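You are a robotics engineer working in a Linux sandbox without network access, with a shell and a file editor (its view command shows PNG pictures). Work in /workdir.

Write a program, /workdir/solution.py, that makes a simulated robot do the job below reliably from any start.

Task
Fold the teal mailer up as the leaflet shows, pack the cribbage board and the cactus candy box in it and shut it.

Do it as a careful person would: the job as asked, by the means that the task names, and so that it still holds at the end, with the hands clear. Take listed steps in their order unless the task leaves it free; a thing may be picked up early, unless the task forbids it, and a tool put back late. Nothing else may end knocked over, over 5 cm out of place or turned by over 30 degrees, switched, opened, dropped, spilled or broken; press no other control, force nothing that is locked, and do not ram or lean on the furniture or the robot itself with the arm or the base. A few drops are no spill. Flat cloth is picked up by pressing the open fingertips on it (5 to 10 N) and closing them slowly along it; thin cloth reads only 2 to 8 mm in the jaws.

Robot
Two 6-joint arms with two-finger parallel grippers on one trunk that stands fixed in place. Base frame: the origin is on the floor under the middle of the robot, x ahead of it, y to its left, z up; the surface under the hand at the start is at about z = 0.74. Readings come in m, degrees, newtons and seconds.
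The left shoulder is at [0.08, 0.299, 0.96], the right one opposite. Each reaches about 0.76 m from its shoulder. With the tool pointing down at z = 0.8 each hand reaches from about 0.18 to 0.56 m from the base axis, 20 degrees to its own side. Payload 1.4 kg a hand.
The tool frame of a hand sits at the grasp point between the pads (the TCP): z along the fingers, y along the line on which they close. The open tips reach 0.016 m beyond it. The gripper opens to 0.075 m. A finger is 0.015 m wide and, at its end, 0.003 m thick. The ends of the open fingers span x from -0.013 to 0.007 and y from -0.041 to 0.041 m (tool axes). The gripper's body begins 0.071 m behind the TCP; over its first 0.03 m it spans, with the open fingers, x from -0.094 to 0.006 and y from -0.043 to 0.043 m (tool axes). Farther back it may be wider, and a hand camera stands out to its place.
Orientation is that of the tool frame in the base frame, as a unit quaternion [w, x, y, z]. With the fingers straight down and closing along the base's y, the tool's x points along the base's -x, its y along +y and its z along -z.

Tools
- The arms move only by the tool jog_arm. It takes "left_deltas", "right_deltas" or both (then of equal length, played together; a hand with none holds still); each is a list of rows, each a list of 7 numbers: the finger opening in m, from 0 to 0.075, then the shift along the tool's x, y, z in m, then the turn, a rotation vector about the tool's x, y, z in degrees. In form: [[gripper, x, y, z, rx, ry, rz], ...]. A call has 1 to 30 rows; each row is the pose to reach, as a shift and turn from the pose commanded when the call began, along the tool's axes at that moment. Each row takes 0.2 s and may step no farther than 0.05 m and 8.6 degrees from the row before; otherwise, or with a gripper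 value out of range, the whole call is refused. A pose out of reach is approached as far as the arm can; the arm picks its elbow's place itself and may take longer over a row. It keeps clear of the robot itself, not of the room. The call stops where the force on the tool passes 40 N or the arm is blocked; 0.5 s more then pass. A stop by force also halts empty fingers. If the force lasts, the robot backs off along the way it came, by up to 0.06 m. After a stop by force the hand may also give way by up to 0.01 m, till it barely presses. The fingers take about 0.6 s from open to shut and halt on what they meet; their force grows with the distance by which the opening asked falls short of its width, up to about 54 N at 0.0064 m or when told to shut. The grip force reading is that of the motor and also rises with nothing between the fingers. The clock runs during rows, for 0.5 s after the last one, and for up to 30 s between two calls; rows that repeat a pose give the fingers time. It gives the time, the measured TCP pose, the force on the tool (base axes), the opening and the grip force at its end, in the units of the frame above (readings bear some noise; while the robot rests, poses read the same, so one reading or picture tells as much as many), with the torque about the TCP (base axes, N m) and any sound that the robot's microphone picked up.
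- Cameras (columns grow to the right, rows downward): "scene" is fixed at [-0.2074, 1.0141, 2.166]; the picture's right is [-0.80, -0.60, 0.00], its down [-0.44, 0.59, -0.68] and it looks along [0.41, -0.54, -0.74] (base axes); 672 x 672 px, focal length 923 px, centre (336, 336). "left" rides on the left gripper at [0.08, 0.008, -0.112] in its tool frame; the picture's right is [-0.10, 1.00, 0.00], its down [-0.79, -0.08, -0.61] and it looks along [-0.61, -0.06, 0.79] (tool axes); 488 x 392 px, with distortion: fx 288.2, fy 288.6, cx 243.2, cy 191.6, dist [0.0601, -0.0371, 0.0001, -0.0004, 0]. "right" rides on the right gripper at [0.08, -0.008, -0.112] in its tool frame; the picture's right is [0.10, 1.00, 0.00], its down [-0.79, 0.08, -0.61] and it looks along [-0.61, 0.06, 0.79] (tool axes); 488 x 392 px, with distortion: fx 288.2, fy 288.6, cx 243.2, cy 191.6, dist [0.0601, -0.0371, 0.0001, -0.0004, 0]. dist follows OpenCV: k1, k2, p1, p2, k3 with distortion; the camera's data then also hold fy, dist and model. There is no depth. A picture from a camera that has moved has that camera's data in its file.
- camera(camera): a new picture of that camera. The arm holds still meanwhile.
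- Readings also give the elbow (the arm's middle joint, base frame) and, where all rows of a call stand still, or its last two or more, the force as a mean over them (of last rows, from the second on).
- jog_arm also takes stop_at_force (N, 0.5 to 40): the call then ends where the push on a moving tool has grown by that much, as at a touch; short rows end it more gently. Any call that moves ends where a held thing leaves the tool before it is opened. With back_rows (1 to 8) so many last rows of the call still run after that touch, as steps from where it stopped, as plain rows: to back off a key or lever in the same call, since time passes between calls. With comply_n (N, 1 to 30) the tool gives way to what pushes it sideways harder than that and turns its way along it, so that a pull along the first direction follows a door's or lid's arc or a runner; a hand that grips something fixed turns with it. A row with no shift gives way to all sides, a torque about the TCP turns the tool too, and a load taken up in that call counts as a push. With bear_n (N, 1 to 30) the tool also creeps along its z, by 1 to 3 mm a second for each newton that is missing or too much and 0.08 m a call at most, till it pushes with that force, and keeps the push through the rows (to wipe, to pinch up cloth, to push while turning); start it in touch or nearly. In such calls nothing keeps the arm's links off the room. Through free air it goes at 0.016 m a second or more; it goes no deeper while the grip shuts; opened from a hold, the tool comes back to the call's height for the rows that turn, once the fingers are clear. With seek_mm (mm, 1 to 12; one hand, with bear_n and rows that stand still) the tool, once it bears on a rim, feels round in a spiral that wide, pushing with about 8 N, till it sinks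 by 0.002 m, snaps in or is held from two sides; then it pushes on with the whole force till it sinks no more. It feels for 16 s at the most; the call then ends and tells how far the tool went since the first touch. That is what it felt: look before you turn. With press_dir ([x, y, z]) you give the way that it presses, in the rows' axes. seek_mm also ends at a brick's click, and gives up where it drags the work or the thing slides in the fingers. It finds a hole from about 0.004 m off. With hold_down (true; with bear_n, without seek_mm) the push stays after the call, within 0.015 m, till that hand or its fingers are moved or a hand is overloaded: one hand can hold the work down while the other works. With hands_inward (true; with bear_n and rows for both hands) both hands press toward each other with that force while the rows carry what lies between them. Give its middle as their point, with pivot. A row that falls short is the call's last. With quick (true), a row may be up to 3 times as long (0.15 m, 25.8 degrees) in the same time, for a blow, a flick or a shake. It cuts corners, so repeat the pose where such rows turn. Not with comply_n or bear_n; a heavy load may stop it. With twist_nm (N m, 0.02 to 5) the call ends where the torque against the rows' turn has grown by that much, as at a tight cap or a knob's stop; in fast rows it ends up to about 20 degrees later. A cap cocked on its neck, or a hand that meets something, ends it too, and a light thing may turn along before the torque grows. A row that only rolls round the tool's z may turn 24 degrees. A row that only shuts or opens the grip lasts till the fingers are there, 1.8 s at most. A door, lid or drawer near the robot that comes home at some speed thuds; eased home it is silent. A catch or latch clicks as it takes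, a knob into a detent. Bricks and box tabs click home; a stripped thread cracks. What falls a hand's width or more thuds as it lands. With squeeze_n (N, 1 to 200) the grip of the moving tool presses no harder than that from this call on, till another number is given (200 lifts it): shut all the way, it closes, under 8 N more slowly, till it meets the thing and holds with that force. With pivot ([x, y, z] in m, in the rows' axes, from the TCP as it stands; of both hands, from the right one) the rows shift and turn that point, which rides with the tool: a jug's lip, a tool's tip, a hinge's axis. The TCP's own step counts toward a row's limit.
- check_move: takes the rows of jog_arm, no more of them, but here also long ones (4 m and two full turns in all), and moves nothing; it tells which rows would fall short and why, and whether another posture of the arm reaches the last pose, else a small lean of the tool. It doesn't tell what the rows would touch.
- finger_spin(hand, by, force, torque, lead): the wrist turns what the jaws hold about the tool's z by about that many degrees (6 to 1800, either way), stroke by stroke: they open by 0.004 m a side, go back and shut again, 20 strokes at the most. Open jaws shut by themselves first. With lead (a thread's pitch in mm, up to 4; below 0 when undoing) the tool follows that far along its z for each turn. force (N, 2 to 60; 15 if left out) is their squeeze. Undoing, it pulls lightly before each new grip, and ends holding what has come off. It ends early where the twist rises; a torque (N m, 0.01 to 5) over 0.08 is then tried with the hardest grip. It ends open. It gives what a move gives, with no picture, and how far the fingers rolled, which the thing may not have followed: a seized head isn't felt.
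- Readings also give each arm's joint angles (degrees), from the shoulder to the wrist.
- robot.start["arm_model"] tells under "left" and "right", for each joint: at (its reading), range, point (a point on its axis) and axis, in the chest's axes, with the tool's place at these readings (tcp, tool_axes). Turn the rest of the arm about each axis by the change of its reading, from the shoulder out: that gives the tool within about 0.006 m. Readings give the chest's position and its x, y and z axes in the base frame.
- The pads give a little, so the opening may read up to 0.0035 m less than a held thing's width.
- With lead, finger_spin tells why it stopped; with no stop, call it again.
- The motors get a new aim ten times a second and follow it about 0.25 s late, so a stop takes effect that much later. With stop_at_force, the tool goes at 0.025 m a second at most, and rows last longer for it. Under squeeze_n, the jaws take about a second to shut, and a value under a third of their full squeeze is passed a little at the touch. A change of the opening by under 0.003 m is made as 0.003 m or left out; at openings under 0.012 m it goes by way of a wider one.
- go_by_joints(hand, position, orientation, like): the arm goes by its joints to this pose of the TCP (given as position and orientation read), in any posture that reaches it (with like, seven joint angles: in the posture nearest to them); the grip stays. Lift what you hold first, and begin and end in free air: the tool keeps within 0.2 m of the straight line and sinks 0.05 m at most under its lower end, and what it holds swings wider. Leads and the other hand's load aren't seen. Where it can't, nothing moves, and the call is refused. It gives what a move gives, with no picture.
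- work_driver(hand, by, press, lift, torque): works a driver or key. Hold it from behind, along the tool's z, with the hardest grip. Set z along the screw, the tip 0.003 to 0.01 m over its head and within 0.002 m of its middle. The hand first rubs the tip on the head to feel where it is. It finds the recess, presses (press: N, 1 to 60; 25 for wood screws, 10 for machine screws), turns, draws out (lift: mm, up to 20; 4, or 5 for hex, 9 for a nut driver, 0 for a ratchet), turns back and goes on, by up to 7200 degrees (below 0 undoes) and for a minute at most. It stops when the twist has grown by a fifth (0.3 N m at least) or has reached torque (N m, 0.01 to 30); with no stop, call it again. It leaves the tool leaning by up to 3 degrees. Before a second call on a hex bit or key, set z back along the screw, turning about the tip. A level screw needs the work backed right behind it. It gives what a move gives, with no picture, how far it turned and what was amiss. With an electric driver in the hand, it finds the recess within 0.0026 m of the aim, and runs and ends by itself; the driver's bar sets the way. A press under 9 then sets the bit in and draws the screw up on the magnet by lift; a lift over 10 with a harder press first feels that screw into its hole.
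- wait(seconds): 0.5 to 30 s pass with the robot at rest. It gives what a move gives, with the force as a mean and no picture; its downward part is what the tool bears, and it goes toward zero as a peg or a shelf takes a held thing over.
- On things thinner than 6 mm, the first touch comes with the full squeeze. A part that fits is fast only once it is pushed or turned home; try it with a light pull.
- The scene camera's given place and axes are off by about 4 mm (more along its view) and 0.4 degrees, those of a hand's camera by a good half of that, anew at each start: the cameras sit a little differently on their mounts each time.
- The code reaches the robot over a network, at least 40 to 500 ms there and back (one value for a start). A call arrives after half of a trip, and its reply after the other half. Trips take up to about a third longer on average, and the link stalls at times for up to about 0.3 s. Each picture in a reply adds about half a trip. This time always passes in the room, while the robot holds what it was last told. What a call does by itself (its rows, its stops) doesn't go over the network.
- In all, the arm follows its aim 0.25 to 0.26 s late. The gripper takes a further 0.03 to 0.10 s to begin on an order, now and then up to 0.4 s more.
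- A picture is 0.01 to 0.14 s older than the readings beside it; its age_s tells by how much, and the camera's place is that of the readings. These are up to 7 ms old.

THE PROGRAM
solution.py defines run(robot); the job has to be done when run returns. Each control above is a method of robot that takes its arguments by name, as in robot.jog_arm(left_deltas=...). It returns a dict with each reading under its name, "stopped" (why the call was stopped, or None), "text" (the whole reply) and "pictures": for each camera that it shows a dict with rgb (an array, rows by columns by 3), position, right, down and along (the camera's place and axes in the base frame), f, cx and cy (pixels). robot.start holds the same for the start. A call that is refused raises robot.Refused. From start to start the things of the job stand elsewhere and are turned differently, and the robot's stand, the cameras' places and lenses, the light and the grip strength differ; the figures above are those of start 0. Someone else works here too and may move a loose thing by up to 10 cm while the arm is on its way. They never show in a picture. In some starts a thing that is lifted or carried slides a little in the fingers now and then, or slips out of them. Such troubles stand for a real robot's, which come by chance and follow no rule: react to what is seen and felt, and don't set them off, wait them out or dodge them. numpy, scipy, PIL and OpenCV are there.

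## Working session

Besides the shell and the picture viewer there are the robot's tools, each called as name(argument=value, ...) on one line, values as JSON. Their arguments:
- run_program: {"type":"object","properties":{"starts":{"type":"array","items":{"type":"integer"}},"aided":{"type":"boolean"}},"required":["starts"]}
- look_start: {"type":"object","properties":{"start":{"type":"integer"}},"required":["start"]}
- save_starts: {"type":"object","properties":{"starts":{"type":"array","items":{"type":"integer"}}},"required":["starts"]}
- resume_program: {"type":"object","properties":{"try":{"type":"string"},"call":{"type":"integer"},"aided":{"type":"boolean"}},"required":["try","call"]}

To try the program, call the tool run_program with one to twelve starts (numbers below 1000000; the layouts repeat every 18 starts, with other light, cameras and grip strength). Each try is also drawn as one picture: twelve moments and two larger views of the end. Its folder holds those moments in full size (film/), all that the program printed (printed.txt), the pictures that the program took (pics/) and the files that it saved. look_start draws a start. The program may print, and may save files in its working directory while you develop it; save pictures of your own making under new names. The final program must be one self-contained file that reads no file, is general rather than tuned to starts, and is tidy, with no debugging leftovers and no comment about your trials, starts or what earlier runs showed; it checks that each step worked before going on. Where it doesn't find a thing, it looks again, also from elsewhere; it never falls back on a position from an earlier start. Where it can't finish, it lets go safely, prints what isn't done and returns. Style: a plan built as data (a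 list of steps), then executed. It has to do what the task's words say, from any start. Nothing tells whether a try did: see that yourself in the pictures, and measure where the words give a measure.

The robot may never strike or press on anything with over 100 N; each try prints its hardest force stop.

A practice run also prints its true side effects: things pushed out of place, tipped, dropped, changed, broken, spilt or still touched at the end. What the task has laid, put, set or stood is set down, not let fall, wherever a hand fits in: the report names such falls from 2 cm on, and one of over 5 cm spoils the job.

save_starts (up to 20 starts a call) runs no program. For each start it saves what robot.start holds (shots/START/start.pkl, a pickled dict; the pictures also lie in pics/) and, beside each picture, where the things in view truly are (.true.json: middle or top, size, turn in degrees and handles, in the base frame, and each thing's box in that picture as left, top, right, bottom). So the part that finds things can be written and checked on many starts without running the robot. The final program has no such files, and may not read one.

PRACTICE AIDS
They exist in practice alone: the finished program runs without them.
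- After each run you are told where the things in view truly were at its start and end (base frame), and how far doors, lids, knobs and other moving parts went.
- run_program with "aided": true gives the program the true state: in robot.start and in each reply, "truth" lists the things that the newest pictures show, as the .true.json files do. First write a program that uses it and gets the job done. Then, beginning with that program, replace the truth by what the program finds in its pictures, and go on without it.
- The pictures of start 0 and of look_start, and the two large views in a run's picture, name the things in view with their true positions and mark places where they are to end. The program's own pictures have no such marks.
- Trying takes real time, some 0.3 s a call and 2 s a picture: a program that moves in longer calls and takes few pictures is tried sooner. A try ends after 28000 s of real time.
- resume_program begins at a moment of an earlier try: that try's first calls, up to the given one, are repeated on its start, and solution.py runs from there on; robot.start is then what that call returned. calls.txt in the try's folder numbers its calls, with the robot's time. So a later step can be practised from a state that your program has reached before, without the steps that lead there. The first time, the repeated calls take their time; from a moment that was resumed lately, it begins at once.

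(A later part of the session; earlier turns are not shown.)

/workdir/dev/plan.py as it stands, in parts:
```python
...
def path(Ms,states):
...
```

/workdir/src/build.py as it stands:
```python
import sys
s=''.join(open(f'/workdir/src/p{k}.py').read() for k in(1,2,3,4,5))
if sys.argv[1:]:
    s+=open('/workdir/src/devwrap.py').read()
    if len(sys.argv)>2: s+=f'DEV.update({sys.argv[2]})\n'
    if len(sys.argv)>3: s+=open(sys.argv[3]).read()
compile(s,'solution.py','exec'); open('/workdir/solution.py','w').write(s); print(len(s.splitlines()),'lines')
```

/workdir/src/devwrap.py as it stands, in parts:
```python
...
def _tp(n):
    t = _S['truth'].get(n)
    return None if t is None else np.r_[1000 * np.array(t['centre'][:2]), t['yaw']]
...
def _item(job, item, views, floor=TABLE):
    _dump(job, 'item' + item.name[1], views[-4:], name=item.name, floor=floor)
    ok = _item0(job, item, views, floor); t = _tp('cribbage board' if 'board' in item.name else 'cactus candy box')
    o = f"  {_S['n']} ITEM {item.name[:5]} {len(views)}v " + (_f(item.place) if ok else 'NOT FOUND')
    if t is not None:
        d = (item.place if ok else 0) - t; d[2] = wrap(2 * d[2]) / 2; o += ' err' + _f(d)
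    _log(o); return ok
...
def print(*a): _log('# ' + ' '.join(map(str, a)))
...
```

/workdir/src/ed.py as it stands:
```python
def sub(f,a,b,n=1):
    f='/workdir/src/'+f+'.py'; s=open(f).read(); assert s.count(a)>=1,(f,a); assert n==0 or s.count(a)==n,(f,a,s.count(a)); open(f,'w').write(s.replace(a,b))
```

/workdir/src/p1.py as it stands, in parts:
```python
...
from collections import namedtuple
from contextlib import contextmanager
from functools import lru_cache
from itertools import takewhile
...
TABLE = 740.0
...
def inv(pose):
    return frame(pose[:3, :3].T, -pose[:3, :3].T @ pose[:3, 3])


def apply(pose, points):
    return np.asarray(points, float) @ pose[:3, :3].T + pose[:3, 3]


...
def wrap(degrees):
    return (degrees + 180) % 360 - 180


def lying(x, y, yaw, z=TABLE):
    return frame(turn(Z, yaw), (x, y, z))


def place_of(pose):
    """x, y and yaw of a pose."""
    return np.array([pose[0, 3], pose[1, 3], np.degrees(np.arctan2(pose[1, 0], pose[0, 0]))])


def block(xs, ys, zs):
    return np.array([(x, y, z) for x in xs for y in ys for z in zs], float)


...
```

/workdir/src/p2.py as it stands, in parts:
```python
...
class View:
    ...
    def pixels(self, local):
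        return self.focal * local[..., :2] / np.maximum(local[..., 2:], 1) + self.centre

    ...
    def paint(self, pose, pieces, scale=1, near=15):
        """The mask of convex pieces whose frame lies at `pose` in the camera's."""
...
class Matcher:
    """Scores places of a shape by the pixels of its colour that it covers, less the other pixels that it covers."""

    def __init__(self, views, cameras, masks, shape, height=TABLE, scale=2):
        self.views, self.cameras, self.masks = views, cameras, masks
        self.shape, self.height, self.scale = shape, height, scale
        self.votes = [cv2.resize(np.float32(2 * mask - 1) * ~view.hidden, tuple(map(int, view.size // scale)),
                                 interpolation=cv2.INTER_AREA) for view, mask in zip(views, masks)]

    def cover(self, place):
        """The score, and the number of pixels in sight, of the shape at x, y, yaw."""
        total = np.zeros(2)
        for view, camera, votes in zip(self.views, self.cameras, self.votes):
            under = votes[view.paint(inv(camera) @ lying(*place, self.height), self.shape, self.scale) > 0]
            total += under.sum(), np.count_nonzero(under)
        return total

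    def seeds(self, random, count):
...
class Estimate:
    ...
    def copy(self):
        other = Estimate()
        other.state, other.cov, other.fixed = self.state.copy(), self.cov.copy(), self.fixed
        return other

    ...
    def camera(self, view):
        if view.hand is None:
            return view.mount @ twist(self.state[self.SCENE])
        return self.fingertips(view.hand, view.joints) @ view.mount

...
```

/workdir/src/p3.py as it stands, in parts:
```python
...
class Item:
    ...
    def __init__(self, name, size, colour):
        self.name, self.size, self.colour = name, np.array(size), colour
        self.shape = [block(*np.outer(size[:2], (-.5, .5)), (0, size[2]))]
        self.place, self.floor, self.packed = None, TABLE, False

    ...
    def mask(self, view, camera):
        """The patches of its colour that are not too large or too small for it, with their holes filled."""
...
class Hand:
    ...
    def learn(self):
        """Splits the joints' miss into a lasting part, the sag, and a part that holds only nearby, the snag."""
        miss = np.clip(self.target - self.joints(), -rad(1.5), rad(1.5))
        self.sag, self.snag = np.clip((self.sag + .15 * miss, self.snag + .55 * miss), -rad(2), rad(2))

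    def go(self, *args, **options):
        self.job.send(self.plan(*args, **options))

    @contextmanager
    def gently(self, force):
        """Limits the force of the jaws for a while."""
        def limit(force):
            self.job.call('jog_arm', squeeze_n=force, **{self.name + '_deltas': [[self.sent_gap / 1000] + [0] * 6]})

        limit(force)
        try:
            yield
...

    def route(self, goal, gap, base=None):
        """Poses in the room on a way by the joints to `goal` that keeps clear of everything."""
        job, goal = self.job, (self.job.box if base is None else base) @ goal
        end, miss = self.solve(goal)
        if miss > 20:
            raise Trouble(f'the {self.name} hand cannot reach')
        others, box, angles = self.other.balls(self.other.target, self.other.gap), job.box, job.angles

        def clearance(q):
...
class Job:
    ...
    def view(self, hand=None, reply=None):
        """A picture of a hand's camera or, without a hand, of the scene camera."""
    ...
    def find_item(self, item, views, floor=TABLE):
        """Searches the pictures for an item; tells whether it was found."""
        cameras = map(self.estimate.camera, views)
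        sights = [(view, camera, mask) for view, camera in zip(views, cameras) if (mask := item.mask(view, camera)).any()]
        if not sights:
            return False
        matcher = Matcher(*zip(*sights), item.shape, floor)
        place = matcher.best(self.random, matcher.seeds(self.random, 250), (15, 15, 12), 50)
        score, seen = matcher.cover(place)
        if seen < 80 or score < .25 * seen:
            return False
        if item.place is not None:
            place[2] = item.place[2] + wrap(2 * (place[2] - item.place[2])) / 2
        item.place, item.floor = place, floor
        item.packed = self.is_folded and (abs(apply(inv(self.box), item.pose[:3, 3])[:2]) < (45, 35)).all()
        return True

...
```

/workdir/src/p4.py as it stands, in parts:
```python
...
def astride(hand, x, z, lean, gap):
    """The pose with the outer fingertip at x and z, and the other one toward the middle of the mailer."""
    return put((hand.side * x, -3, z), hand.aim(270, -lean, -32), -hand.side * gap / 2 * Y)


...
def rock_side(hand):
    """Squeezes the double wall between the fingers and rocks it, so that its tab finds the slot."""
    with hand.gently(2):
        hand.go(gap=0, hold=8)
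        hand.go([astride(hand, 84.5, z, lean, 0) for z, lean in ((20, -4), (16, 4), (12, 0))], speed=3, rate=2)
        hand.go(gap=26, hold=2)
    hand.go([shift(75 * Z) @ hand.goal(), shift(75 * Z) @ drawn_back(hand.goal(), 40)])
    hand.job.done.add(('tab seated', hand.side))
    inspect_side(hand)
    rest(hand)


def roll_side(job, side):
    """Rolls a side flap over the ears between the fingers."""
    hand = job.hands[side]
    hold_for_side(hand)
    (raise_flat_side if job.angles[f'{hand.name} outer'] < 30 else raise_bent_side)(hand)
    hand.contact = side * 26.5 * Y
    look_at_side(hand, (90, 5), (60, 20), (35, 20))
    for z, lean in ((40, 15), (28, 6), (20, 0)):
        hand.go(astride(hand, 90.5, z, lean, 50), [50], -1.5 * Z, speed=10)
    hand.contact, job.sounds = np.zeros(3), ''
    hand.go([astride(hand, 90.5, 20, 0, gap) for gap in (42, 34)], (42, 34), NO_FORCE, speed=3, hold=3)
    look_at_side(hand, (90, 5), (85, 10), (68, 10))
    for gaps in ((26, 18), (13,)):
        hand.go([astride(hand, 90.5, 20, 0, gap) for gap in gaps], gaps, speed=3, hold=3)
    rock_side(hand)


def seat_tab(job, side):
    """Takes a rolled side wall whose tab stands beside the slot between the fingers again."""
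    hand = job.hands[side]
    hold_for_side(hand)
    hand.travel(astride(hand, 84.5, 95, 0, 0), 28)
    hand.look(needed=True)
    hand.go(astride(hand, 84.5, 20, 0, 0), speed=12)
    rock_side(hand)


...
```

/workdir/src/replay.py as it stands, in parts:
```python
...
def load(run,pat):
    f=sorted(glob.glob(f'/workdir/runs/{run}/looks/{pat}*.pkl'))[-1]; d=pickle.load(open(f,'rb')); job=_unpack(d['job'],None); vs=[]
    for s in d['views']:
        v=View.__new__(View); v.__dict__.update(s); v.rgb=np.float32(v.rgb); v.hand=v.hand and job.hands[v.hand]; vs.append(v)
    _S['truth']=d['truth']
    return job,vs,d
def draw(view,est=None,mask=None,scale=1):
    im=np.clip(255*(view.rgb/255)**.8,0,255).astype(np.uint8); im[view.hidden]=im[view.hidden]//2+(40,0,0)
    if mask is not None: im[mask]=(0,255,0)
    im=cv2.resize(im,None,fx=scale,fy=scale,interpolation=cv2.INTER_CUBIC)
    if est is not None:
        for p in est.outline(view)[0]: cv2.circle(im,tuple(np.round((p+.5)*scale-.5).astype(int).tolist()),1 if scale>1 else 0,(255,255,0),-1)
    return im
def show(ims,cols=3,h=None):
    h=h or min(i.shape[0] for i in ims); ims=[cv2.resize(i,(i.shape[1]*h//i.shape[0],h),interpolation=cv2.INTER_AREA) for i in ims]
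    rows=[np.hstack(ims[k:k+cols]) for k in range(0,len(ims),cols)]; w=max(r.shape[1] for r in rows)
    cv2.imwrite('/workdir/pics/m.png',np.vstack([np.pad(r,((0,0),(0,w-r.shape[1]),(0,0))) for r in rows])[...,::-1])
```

```bash
cd /workdir && python3 - <<'E'
exec(open('/workdir/src/ed.py').read())
import re
s=open('/workdir/src/p3.py').read()
a=s.index('    @contextmanager'); b=s.index('    def route(')
open('/workdir/src/p3.py','w').write(s[:a]+s[b:])
sub('p1','from contextlib import contextmanager\n','')
sub('p4','''    """Squeezes the double wall between the fingers and rocks it, so that its tab finds the slot."""
    with hand.gently(2):
        hand.go(gap=0, hold=8)
        hand.go([astride(hand, 84.5, z, lean, 0) for z, lean in ((20, -4), (16, 4), (12, 0))], speed=3, rate=2)
        hand.go(gap=26, hold=2)
''','''    """Rocks the double wall between jaws that are just as wide as it is thick, so that its tab finds the slot."""
    for _ in range(4):
        hand.go([astride(hand, 90.5, 20, 0, 13)], [13], speed=3, hold=3)
        hand.go(gap=9.5, hold=5)
        hand.go([astride(hand, 84.5, z, lean, 0) for z, lean in ((20, -4), (16, 4), (12, 0))], speed=3, rate=2)
        if 9.1 < hand.opening < 10.2:
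            break
    hand.go(gap=26, hold=2)
''')
sub('p4','''    for gaps in ((26, 18), (13,)):
        hand.go([astride(hand, 90.5, 20, 0, gap) for gap in gaps], gaps, speed=3, hold=3)
''','''    hand.go([astride(hand, 90.5, 20, 0, gap) for gap in (26, 18)], (26, 18), speed=3, hold=3)
''')
sub('p4','''    hand.go(astride(hand, 84.5, 20, 0, 0), speed=12)
    rock_side''','''    hand.go(astride(hand, 84.5, 20, 0, 0), speed=12)
    hand.go(gap=18, hold=3)
    rock_side''')
E
W=200 ./lg 115_start21 100 122 | cut -c1-200;  W=200 ./lg 115_start23 126 148 | cut -c1-200
```

```text
100 slide_blank |l[-62 -103 2] e[0 -1 -1] F[-1 1 4] |r[153 61 4] e[0 0 0] F[0 -2 6] 
102 slide_blank |l[-195 9 74] e[1 0 1] F[0 0 0] |r[72 -38 77] e[2 3 3] F[0 0 0] 
105 LOOK lrs 521/553 l[17 -45 0] r[22 17 0] box[373 96 -70] err[4 3 0] 
  inspect  521/553
== slide the blank into place | call 105 t=103 real=88 cpu=19 chk=8 | box[373 96 -70] err[4 3 0] 
107 slide_blank |l[-113 169 55] e[3 0 2] F[-1 -1 -1] 
109 slide_blank |r[64 -40 56] e[-1 -1 2] F[1 -1 1] 
110 LOOK l 99/103 l[1 -2 0] box[373 96 -70] err[4 3 0] 
111 LOOK r 173/197 r[2 1 0] box[373 96 -70] err[4 3 0] 
113 slide_blank |l[-116 170 6] e[1 1 -2] F[0 1 1] |r[64 -42 7] e[-1 -3 -1] F[0 0 1] 
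115 slide_blank |l[-118 167 1] e[-1 -2 -2] F[1 0 9] |r[66 -42 3] e[1 -3 0] F[1 -1 8] 
  ! {'stopped': 'stopped in row 8 (left hand): the force on the tool passed its limit at 40 N (the readings are from after the stop); the commanded pose is now the measured one', 'stopped in row 8 (le
117 slide_blank |l[-168 123 0] e[0 0 0] F[0 0 0] |r[50 -49 5] e[0 0 0] F[-1 0 0] M[351 105 -65 0] 
TROUBLE a move was stopped: stopped in row 8 (left hand): the force on the tool passed its limit at 40 N (the readings are from after the stop); the commanded pose is now the measured one
#   a move was stopped: stopped in row 8 (left hand): the force on the tool passed its limit at 40 N (the readings are from after the stop); the commanded pose is now the measured one
119 clear_hands |l[-168 122 0] e[0 -1 0] F[-1 -1 1] 
121 clear_hands |l[-168 122 0] e[0 -1 0] F[-1 -1 0] 
126 slide_blank |l[-63 -181 1] e[-1 2 0] F[-1 0 5] |r[138 58 5] e[-3 2 1] F[1 -2 7] 
128 slide_blank |l[-190 -13 71] e[1 2 0] F[0 1 0] |r[116 38 76] e[-1 1 1] F[-1 -1 0] 
131 LOOK lrs BAD 116/504 l[0 0 0] r[0 0 0] box[388 59 -64] err[-38 -31 24] 
131 LOOK lrs 525/574 l[0 3 0] r[0 0 0] box[428 92 -89] err[2 2 -1] 
  inspect  81/520
== slide the blank into place | call 131 t=123 real=102 cpu=24 chk=8 | box[428 92 -89] err[2 2 -1] 
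133 slide_blank |l[-195 13 53] e[0 0 0] F[0 -1 1] 
135 slide_blank |r[117 40 56] e[0 0 3] F[0 -1 0] 
136 LOOK l 145/147 l[1 1 1] box[428 92 -89] err[2 2 -1] 
137 LOOK r 157/157 r[2 2 0] box[427 92 -89] err[1 2 -1] 
139 slide_blank |l[-196 12 8] e[-1 -1 -1] F[0 1 0] |r[117 38 7] e[0 -1 -1] F[0 1 1] 
141 slide_blank |l[-196 12 3] e[-1 -1 0] F[1 0 8] |r[118 38 5] e[1 -1 2] F[1 0 10] 
  ! {'stopped': 'stopped in row 12 (left hand): the force on the tool passed its limit at 40 N (the readings are from after the stop); the commanded pose is now the measured one', 'stopped in row 12 (
143 slide_blank |l[-204 -56 5] e[0 0 0] F[0 0 1] |r[102 18 6] e[0 0 0] F[0 0 2] M[396 102 -84 0] 
TROUBLE a move was stopped: stopped in row 12 (left hand): the force on the tool passed its limit at 40 N (the readings are from after the stop); the commanded pose is now the measured one
#   a move was stopped: stopped in row 12 (left hand): the force on the tool passed its limit at 40 N (the readings are from after the stop); the commanded pose is now the measured one
145 clear_hands |l[-201 -55 5] e[3 1 0] F[0 0 0] 
147 clear_hands |l[-201 -55 5] e[2 1 0] F[-1 1 -1] 
```

```bash
cd /workdir && W=200 ./lg 115_start27 0 80 | cut -c1-170 | head -50; W=200 ./lg 115_start27 752 790 | cut -c1-170
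```

```text
== find the mailer and the items | call 0 t=0 real=0 cpu=1 chk=0 | box[0 0 0] err[-457 52 71] 
3 LOOK slr BAD 96/652 l[0 0 0] r[0 0 0] box[506 33 173] err[49 85 64] 
  CHECK1 {'stopped': 'None', 'text': 'every row is in reach', 'every row is in reach': '', 'truth': "[{'name': 'teal mailer', 'centre': [0.457, -0.052, 0.742], 'size': [0
5 look_around |l[330 309 189] e[0 -1 -1] F[0 0 1] g75.0/0 M[457 -52 -71 0] 
7 look_around |r[331 -311 190] e[1 -1 0] F[2 0 1] g75.0/0 
12 look_around |l[431 310 190] e[1 0 0] F[0 0 1] g75.0/0 
14 look_around |r[429 -309 190] e[-1 1 0] F[-2 0 0] g75.0/0 
17 LOOK lrslrs BAD 0/163 l[0 0 0] r[0 0 0] box[0 0 0] err[-457 52 71] 
17 LOOK lrslrs 1014/1109 l[3 13 -1] r[3 14 -2] box[453 -51 -70] err[-4 1 1] 
17 ITEM cribb 9v NOT FOUND err[-681 -124 23]
17 ITEM candy 9v [463 -387 184] err[-3 0 0]
19 look_around |l[-394 -32 191] e[0 0 0] F[1 2 0] g75.0/0 
21 look_around |r[189 -240 190] e[0 1 0] F[0 1 0] g75.0/0 
24 LOOK lrslrslrs 1486/1590 l[1 1 0] r[1 0 0] box[453 -50 -70] err[-4 2 1] 
24 ITEM cribb 12v NOT FOUND err[-681 -124 23]
24 ITEM candy 12v [464 -387 184] err[-2 0 0]
26 look_around |l[-380 5 189] e[1 -1 -1] F[1 -2 0] g75.0/0 
28 look_around |r[200 -205 189] e[-2 -2 -1] F[-1 -1 -1] g75.0/0 
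31 LOOK lrslrslrslrs 1707/1811 l[0 0 0] r[-1 1 0] box[453 -50 -70] err[-4 2 1] 
31 ITEM cribb 15v NOT FOUND err[-681 -124 23]
31 ITEM candy 15v [464 -386 185] err[-2 1 1]
35 look_around |l[-383 3 190] e[-2 -2 0] F[0 0 0] g75.0/0 
39 look_around |r[201 -205 191] e[-1 -2 1] F[0 0 0] g75.0/0 
42 LOOK lrslrslrslrslrs 2053/2178 l[-1 -1 0] r[1 0 0] box[453 -50 -70] err[-4 2 1] 
42 ITEM cribb 18v NOT FOUND err[-681 -124 23]
42 ITEM candy 18v [463 -387 184] err[-3 0 0]
== find the mailer and the items | call 42 t=61 real=56 cpu=23 chk=5 | box[453 -50 -70] err[-4 2 1] 
45 LOOK slr 347/369 l[-1 -1 0] r[-1 0 0] box[453 -50 -70] err[-4 2 1] 
47 look_around |l[-381 6 188] e[-1 0 -2] F[-1 -1 0] g75.0/0 
49 look_around |r[204 -203 189] e[2 0 -1] F[-1 -1 -1] g75.0/0 
54 look_around |l[-347 99 191] e[0 0 1] F[0 -2 -1] g75.0/0 
56 look_around |r[236 -110 190] e[-1 0 0] F[-1 -2 0] g75.0/0 
59 LOOK lrslrs 1035/1118 l[0 0 0] r[1 0 1] box[453 -50 -70] err[-4 2 1] 
59 ITEM cribb 9v [676 127 -21] err[-5 3 2]
59 ITEM candy 9v [464 -387 185] err[-2 0 1]
== put the cribbage board aside | call 59 t=82 real=73 cpu=27 chk=6 | box[453 -50 -70] err[-4 2 1] 
61 approach |l[-129 229 81] e[1 4 3] F[-1 -2 0] g75.0/0 
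62 ITEM cribb 1v [684 116 -23] err[3 -8 0]
64 pick_up |l[-99 252 24] e[-2 -2 -4] F[-2 -4 0] g75.0/0 
TROUBLE the left hand cannot reach
#   the left hand cannot reach
66 clear_hands |l[-99 250 20] e[-1 -1 -5] F[2 2 -1] g75.0/0 
68 clear_hands |l[-99 250 19] e[-1 -2 -5] F[1 1 1] g75.0/0 
70 clear_hands |l[-123 224 79] e[1 0 -5] F[1 1 -1] g75.0/0 
72 clear_hands |r[238 -109 191] e[0 0 0] F[0 -1 0] g75.0/0 
74 rest |l[-395 -31 191] e[-1 1 1] F[0 1 0] g75.0/0 
76 rest |r[189 -241 189] e[0 0 -1] F[0 1 0] g75.0/0 
79 LOOK lrs 479/489 l[0 1 0] r[0 0 0] box[453 -50 -70] err[-4 2 1] 
  inspect  479/489 |  479/489 |  479/489 |  479/489
== put the cribbage board aside | call 79 t=102 real=86 cpu=32 chk=7 | box[453 -50 -70] err[-4 2 1] 
752 rest |l[-283 -45 190] e[0 -1 0] F[1 -2 -1] g51.3/0 
752 ITEM cribb 1v [342 30 -88] err[-3 1 0]
== pack the candy box | call 752 t=885 real=667 cpu=112 chk=87 | box[342 29 -88] err[-1 2 1] fr=88 ba=89 li=3(-0) lt=88(92) li=91(87) rt=87 ri=91
754 approach |r[422 85 57] e[3 -1 3] F[0 -2 0] g75.0/0 
755 ITEM candy 1v [464 -386 186] err[-2 1 2]
757 pick_up |r[420 87 -8] e[1 0 -1] F[0 0 1] g75.0/0 
759 pick_up |r[421 88 -31] e[1 1 1] F[1 0 1] g75.0/0 
761 pick_up |r[421 86 -33] e[1 -1 -1] F[0 -1 2] g54.6/52 
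763 pick_up |r[419 88 1] e[0 1 -2] F[1 -1 -1] top43 g54.6/51 
  ! {'stopped': 'stopped in row 14 (right hand): the held thing left the tool; the commanded pose is now the measured one', 'stopped in row 14 (right hand)': 'the held th
765 pack |r[205 -40 89] e[0 0 0] F[0 0 0] top94 g45.1/0 
TROUBLE a move was stopped: stopped in row 14 (right hand): the held thing left the tool; the commanded pose is now the measured one
#   a move was stopped: stopped in row 14 (right hand): the held thing left the tool; the commanded pose is now the measured one
767 clear_hands |l[-282 -44 193] e[1 0 1] F[-1 1 -2] g51.3/0 
769 clear_hands |r[205 -40 87] e[0 0 -1] F[0 -1 1] top85 g45.1/0 
771 check_held |r[205 -40 87] e[0 0 -2] F[-1 0 0] g64.0/0 
773 check_held |r[203 -48 159] e[-2 2 1] F[1 0 -1] g64.0/0 
776 ITEM candy 3v [321 -198 256] err[-4 0 0]
#   the candy box is not in the hand
778 clear_hands |l[-282 -43 195] e[0 0 1] F[-1 0 0] g51.3/0 
780 clear_hands |r[201 -50 159] e[-1 -1 0] F[0 0 0] g64.0/0 
782 rest |l[-282 -44 190] e[0 1 0] F[1 -1 0] g51.3/0 
784 rest |r[336 -61 189] e[-1 0 -1] F[0 -1 0] g64.0/0 
787 LOOK lrs 218/280 l[0 2 1] r[2 5 0] box[339 29 -89] err[-4 2 0] fr=88 ba=89 li=2 lt=88(92) li=91(87) rt=87 ri=91
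  inspect  219/280 |  219/280 |  219/280 |  220/281
== put the candy box aside | call 787 t=914 real=687 cpu=118 chk=88 | box[339 29 -89] err[-4 2 0] fr=88 ba=89 li=2 lt=88(92) li=91(87) rt=87 ri=91
789 approach |r[226 -23 87] e[-1 -1 -1] F[0 0 1] g75.0/0 
790 ITEM candy 1v [322 -197 257] err[-3 1 1]
```

```bash
cd /workdir && cat > /tmp/a.py <<'E'
exec(open('/workdir/src/replay.py').read())
job,views,d=load('115_start27','017_itemr')
print(job.room.__dict__)
item=job.items['cribbage board']; ims=[]
for v in views:
    c=job.estimate.camera(v); maybe,sure=item.colour(v)
    p=v.pixels(apply(inv(c),np.array([[681,124,757.]])))[0]; print(v.hand and v.hand.name,p,v.tint)
    x,y=p.astype(int)
    if 0<x<v.size[0] and 0<y<v.size[1]:
        x=max(x,60); y=max(y,45)
        sl=np.s_[y-45:y+45,x-60:x+60]
        a=draw(v)[sl]; b=a.copy(); b[maybe[sl]]=(0,255,0); b[sure[sl]]=(255,0,255); b[~v.table[sl]]//=3
        ims+=[cv2.resize(k,None,fx=4,fy=4,interpolation=cv2.INTER_NEAREST) for k in (a,b)]
        print(item.mask(v,c).sum())
show(ims,4)
E
python3 /tmp/a.py
```

```text
{'front': np.int64(220), 'left': np.int64(465), 'right': -580, 'stand': array([ 570., -240.]), 'berth': 0}
None [282.8 222.6] 0.55
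1033
left [146.  196.2] 0.546875
168
right [473.9 217.3] 0.5
656
None [282.8 222.6] 0.5540541
401
```

View /workdir/pics/m.png

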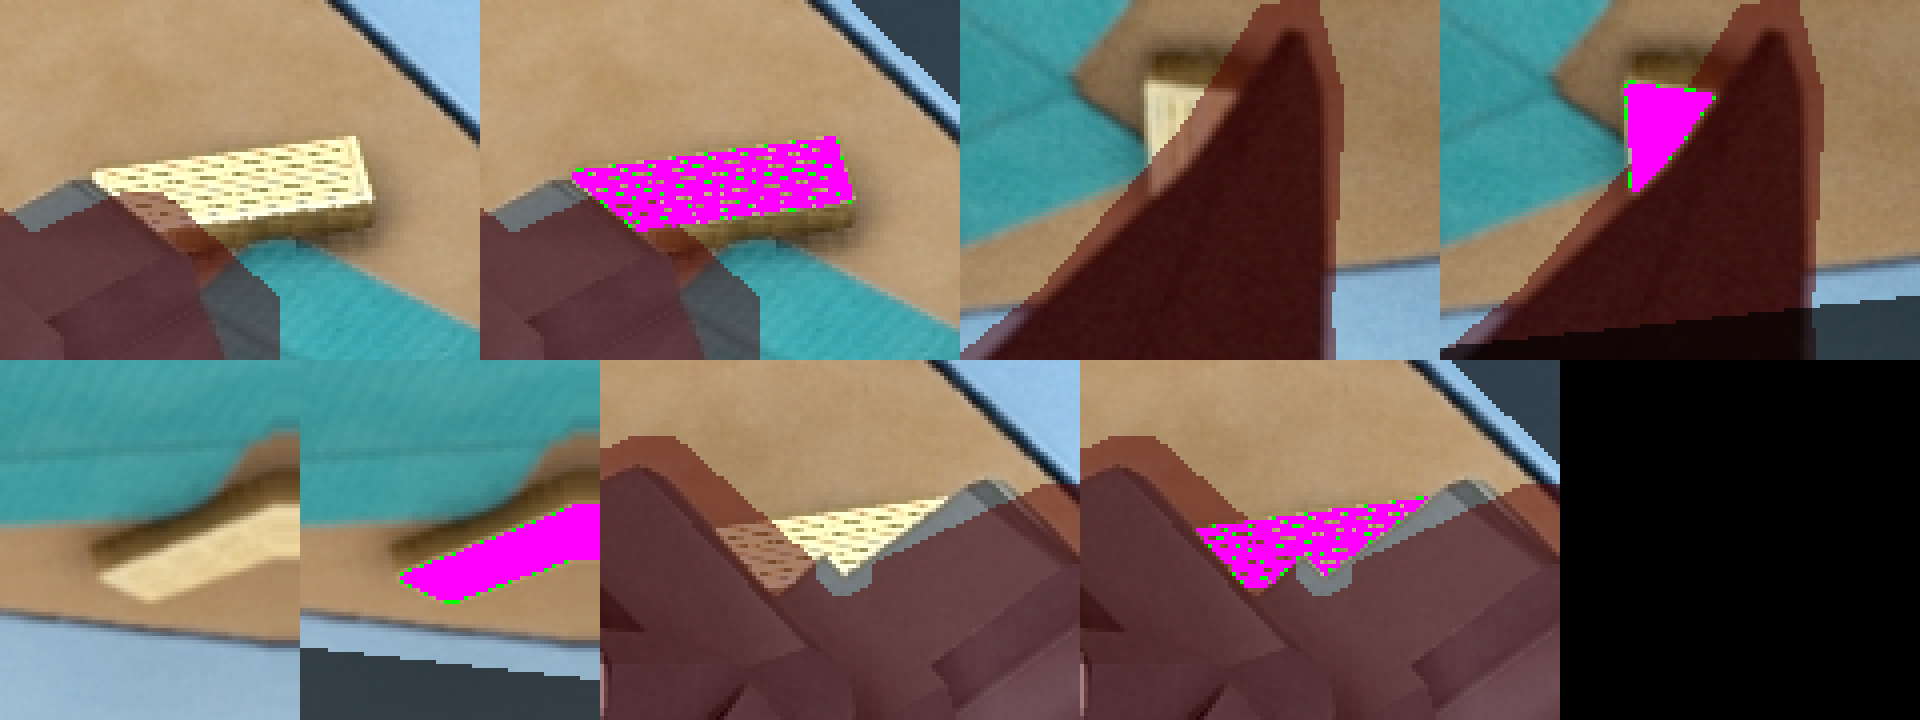

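```bash
cd /workdir && cat > dev/itemtest.py <<'E'
exec(open('/workdir/src/replay.py').read())
from multiprocessing import Pool
def one(f):
    run=f.split('/')[-3]; job,views,d=load(run,os.path.basename(f)[:-4]); item=job.items[d['name']]
    ok=job.find_item(item,views,d['floor']); t=_tp('cribbage board' if 'board' in item.name else 'cactus candy box')
    if t is None or not ok: return run,os.path.basename(f),len(views),ok,None
    e=item.place-t; e[2]=wrap(2*e[2])/2
    m=_tp('teal mailer'); off=(place_of(job.box)-m)[:2] if m is not None else 0
    return run,os.path.basename(f),len(views),ok,e
fs=sorted(glob.glob('/workdir/runs/115_*/looks/*item*.pkl')+glob.glob('/workdir/runs/111_*/looks/*item*.pkl'))
with Pool(8) as p: R=p.map(one,fs)
pickle.dump(R,open(sys.argv[1],'wb'))
for k in 'ra':
    r=[x for x in R if 'item'+k in x[1]]; E=np.array([x[4] for x in r if x[4] is not None])
    print(k,len(r),'missed',[(x[0][4:],x[1][:3],x[2]) for x in r if not x[3]],'rms',np.sqrt((E**2).mean(0)).round(1))
    print('  big',[(x[0][4:],x[1][:3],x[2],x[4].round()) for x in r if x[4] is not None and (abs(x[4])>(14,14,6)).any()])
E
nproc; time python3 dev/itemtest.py /tmp/old.pkl
python3 - <<'E'
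exec(open('/workdir/src/ed.py').read())
sub('p2','''    """Scores places of a shape by the pixels of its colour that it covers, less the other pixels that it covers."""

    def __init__(self, views, cameras, masks, shape, height=TABLE, scale=2):
        self.views, self.cameras, self.masks = views, cameras, masks
        self.shape, self.height, self.scale = shape, height, scale
''','''    """Scores places of a shape by the pixels of its colour that it covers, less the other pixels that it covers.

    Its `flanks` may lie in the shade, so other pixels do not count against them.
    """

    def __init__(self, views, cameras, masks, shape, flanks=(), height=TABLE, scale=2):
        self.views, self.cameras, self.masks = views, cameras, masks
        self.shape, self.flanks, self.height, self.scale = shape, flanks, height, scale
''')
sub('p2','''            under = votes[view.paint(inv(camera) @ lying(*place, self.height), self.shape, self.scale) > 0]
''','''            pose = inv(camera) @ lying(*place, self.height)
            shape, flanks = (view.paint(pose, pieces, self.scale) > 0 for pieces in (self.shape, self.flanks))
            under = votes[shape | flanks & (votes > 0)]
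''')
sub('p3','''matcher = Matcher(*zip(*sights), item.shape, floor)''','''matcher = Matcher(*zip(*sights), item.top, item.shape, floor)''')
sub('p3','''        self.shape = [block(*np.outer(size[:2], (-.5, .5)), (0, size[2]))]
''','''        self.top, self.shape = ([block(*np.outer(size[:2], (-.5, .5)), zs)] for zs in (size[2:], (0, size[2])))
''')
E
grep -n "def paint" -A14 src/p2.py; time python3 dev/itemtest.py /tmp/new.pkl
```

```text
2
r 94 missed [('start10', '017', 4), ('start19', '031', 4), ('start23', '017', 4), ('start27', '017', 4)] rms [7.3 8.9 2.3]
  big [('start13', '036', 1, array([-0., 16.,  1.])), ('start13', '680', 1, array([-6., 16., -0.])), ('start13', '699', 1, array([-5., 16., -0.])), ('start13', '702', 1, array([-5., 15., -0.])), ('start16', '017', 4, array([-12.,  23.,  -7.])), ('start16', '020', 1, array([-14.,   3.,   1.])), ('start16', '039', 1, array([-15.,   4.,  -0.])), ('start18', '017', 4, array([11., 14., -7.])), ('start19', '017', 4, array([17.,  4., -4.])), ('start19', '042', 4, array([ 4., 36.,  3.])), ('start19', '059', 4, array([19.,  5., -0.])), ('start21', '017', 4, array([14.,  7.,  2.])), ('start27', '024', 4, array([-2.,  4., -9.])), ('start27', '031', 4, array([ 1., 12.,  9.])), ('start27', '042', 4, array([ 3., 15., -7.])), ('start27', '101', 1, array([21.,  5., -0.]))]
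a 109 missed [('start27', '042', 4)] rms [4.5 5.8 0.8]
  big [('start13', '802', 1, array([-6., 17.,  1.]))]
34:    def paint(self, pose, pieces, scale=1, near=15):
35-        """The mask of convex pieces whose frame lies at `pose` in the camera's."""
36-        mask = np.zeros(self.size[::-1] // scale, np.uint8)
37-        for piece in pieces:
38-            points = apply(pose, piece)
39-            if points[:, 2].min() < near:
40-                a, b = points[points[:, 2] >= near][:, None], points[points[:, 2] < near]
41-                if not len(a):
42-                    continue
43-                cuts = a + (b - a) * (a[..., 2:] - near) / (a[..., 2:] - b[:, 2:])
44-                points = np.r_[a[:, 0], cuts.reshape(-1, 3)]
45-            hull = cv2.convexHull((8 * ((self.pixels(points) + .5) / scale - .5)).astype(np.int32))
46-            cv2.fillConvexPoly(mask, hull, 1, shift=3)
47-        return mask
48-
r 94 missed [('start10', '017', 4), ('start19', '031', 4), ('start19', '042', 4), ('start23', '017', 4)] rms [5.7 8.9 9.5]
  big [('start13', '033', 3, array([-6., 15.,  0.])), ('start13', '036', 1, array([-1., 15.,  0.])), ('start13', '680', 1, array([-7., 15.,  1.])), ('start13', '699', 1, array([-5., 15., -1.])), ('start13', '702', 1, array([-7., 15.,  0.])), ('start16', '017', 4, array([-16.,   6.,  -2.])), ('start16', '020', 1, array([-16.,   3.,   0.])), ('start16', '039', 1, array([-16.,   4.,   0.])), ('start20', '017', 4, array([ -9., -49.,  90.]))]
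a 109 missed [] rms [4.7 5.6 0.8]
  big [('start13', '802', 1, array([-6., 16.,  1.]))]
real	0m10.170s
user	0m18.435s
sys	0m0.623s

real	0m14.501s
user	0m26.344s
sys	0m0.613s
```

```bash
cd /workdir && cat > /tmp/a.py <<'E'
exec(open('/workdir/src/replay.py').read())
ims=[]
for run,pat in (('115_start20','017_itemr'),('115_start19','042_itemr'),('115_start23','017_itemr')):
    job,views,d=load(run,pat); item=job.items['cribbage board']; print(run,_tp('cribbage board'),job.room.__dict__)
    print(job.find_item(item,views),item.place)
    for v in views[1:]:
        c=job.estimate.camera(v); m=item.mask(v,c); im=draw(v,mask=m); im[~v.table]//=2
        ims.append(im)
show(ims,3,392)
E
python3 /tmp/a.py; grep -h "ITEM crib" runs/115_start{19,20,23}/log.txt | head -20
```

```text
115_start20 [412. 395. 127.] {'front': np.int64(160), 'left': 580, 'right': np.int64(-485), 'stand': array([495., -55.]), 'berth': 0}
True [403.5 345.8  36.6]
115_start19 [611. 167. 176.] {'front': np.int64(275), 'left': np.int64(475), 'right': -580, 'stand': array([ 580., -205.]), 'berth': 0}
False None
115_start23 [ 334.  357. -169.] {'front': 150, 'left': 580, 'right': -580, 'stand': array([ 460., -145.]), 'berth': 0}
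False None
  17 ITEM cribb 9v NOT FOUND err[-611 -167 4]
  24 ITEM cribb 12v NOT FOUND err[-611 -167 4]
  31 ITEM cribb 15v NOT FOUND err[-611 -167 4]
  42 ITEM cribb 18v NOT FOUND err[-611 -167 4]
  59 ITEM cribb 9v [625 168 172] err[14 1 -4]
  62 ITEM cribb 1v [620 172 176] err[9 5 0]
  81 ITEM cribb 1v [359 411 179] err[13 13 -1]
  963 ITEM cribb 1v [343 408 180] err[-3 10 -0]
  991 ITEM cribb 1v [345 17 92] err[0 6 1]
  17 ITEM cribb 9v [413 398 -55] err[1 3 -2]
  771 ITEM cribb 1v [411 397 -53] err[-1 2 0]
  801 ITEM cribb 1v [347 24 91] err[-1 -3 -0]
  17 ITEM cribb 9v [338 363 -170] err[4 6 -1]
  20 ITEM cribb 1v [337 363 -170] err[3 6 -1]
  33 ITEM cribb 3v [431 372 -173] err[13 6 -0]
  847 ITEM cribb 1v [421 370 -173] err[3 4 -0]
  875 ITEM cribb 1v [349 21 92] err[3 1 -0]
```

View /workdir/pics/m.png

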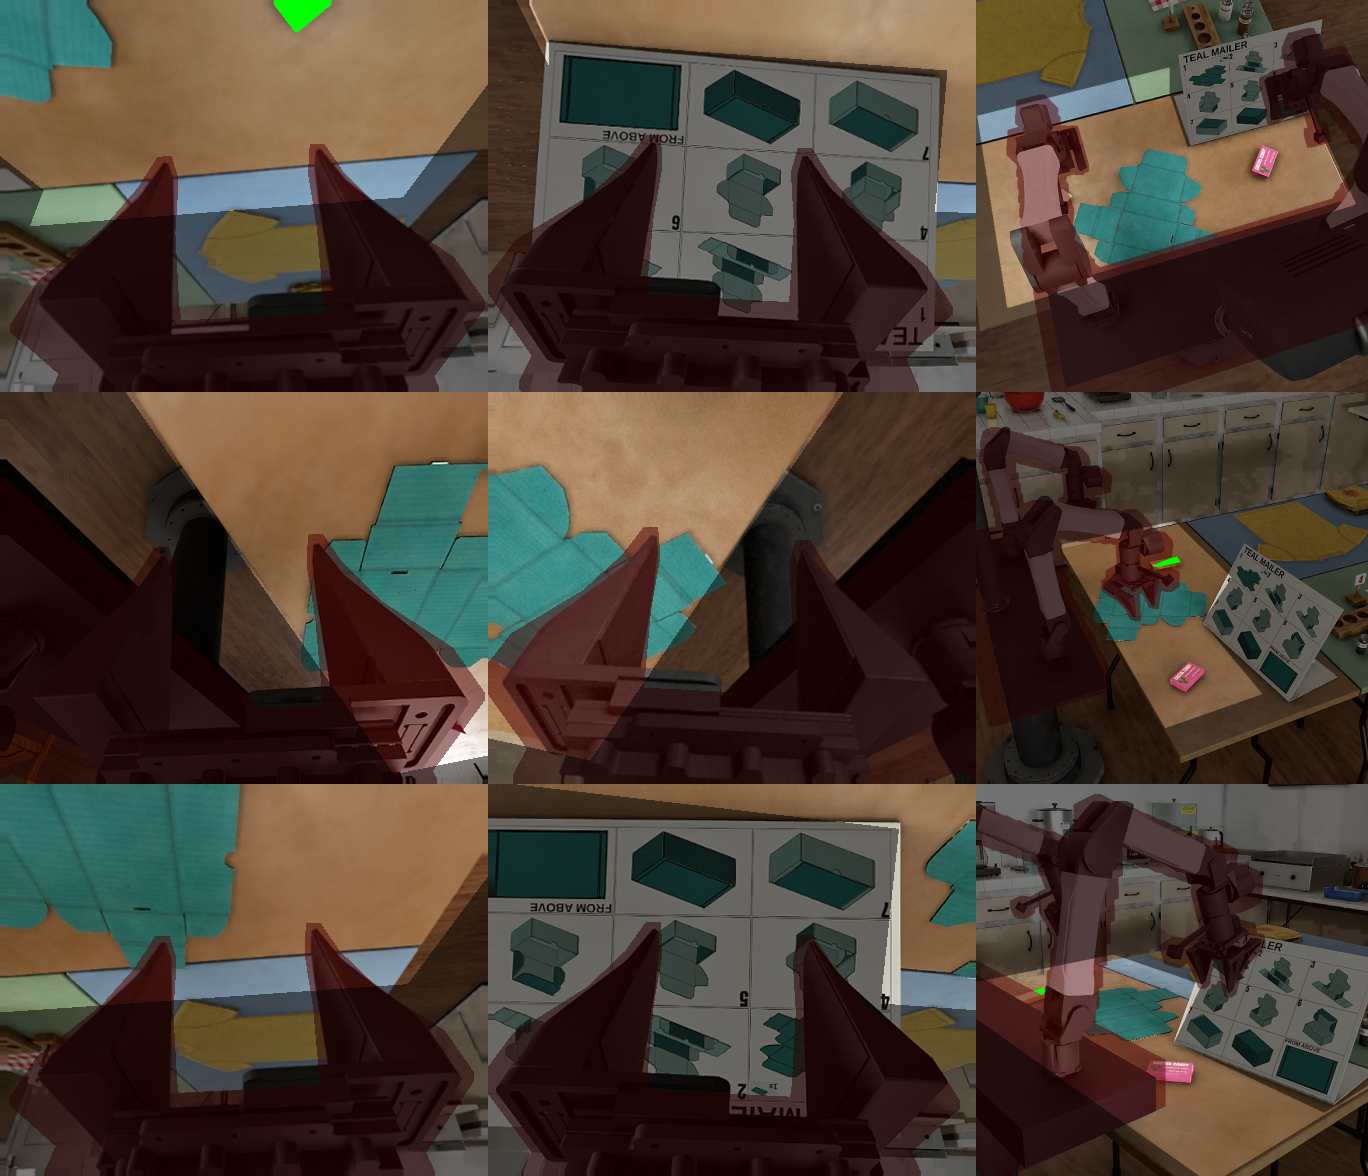

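```bash
cd /workdir && sed -i 's/views\[-4:\], name=item.name/views[-12:], name=item.name/' src/devwrap.py && python3 src/build.py dev "halt=8"; df -h /workdir | tail -1; du -sh runs ck2
```

```text
2454 lines
/dev/vda        252G   10G   72G  13% /
8.2G	runs
53M	ck2
```

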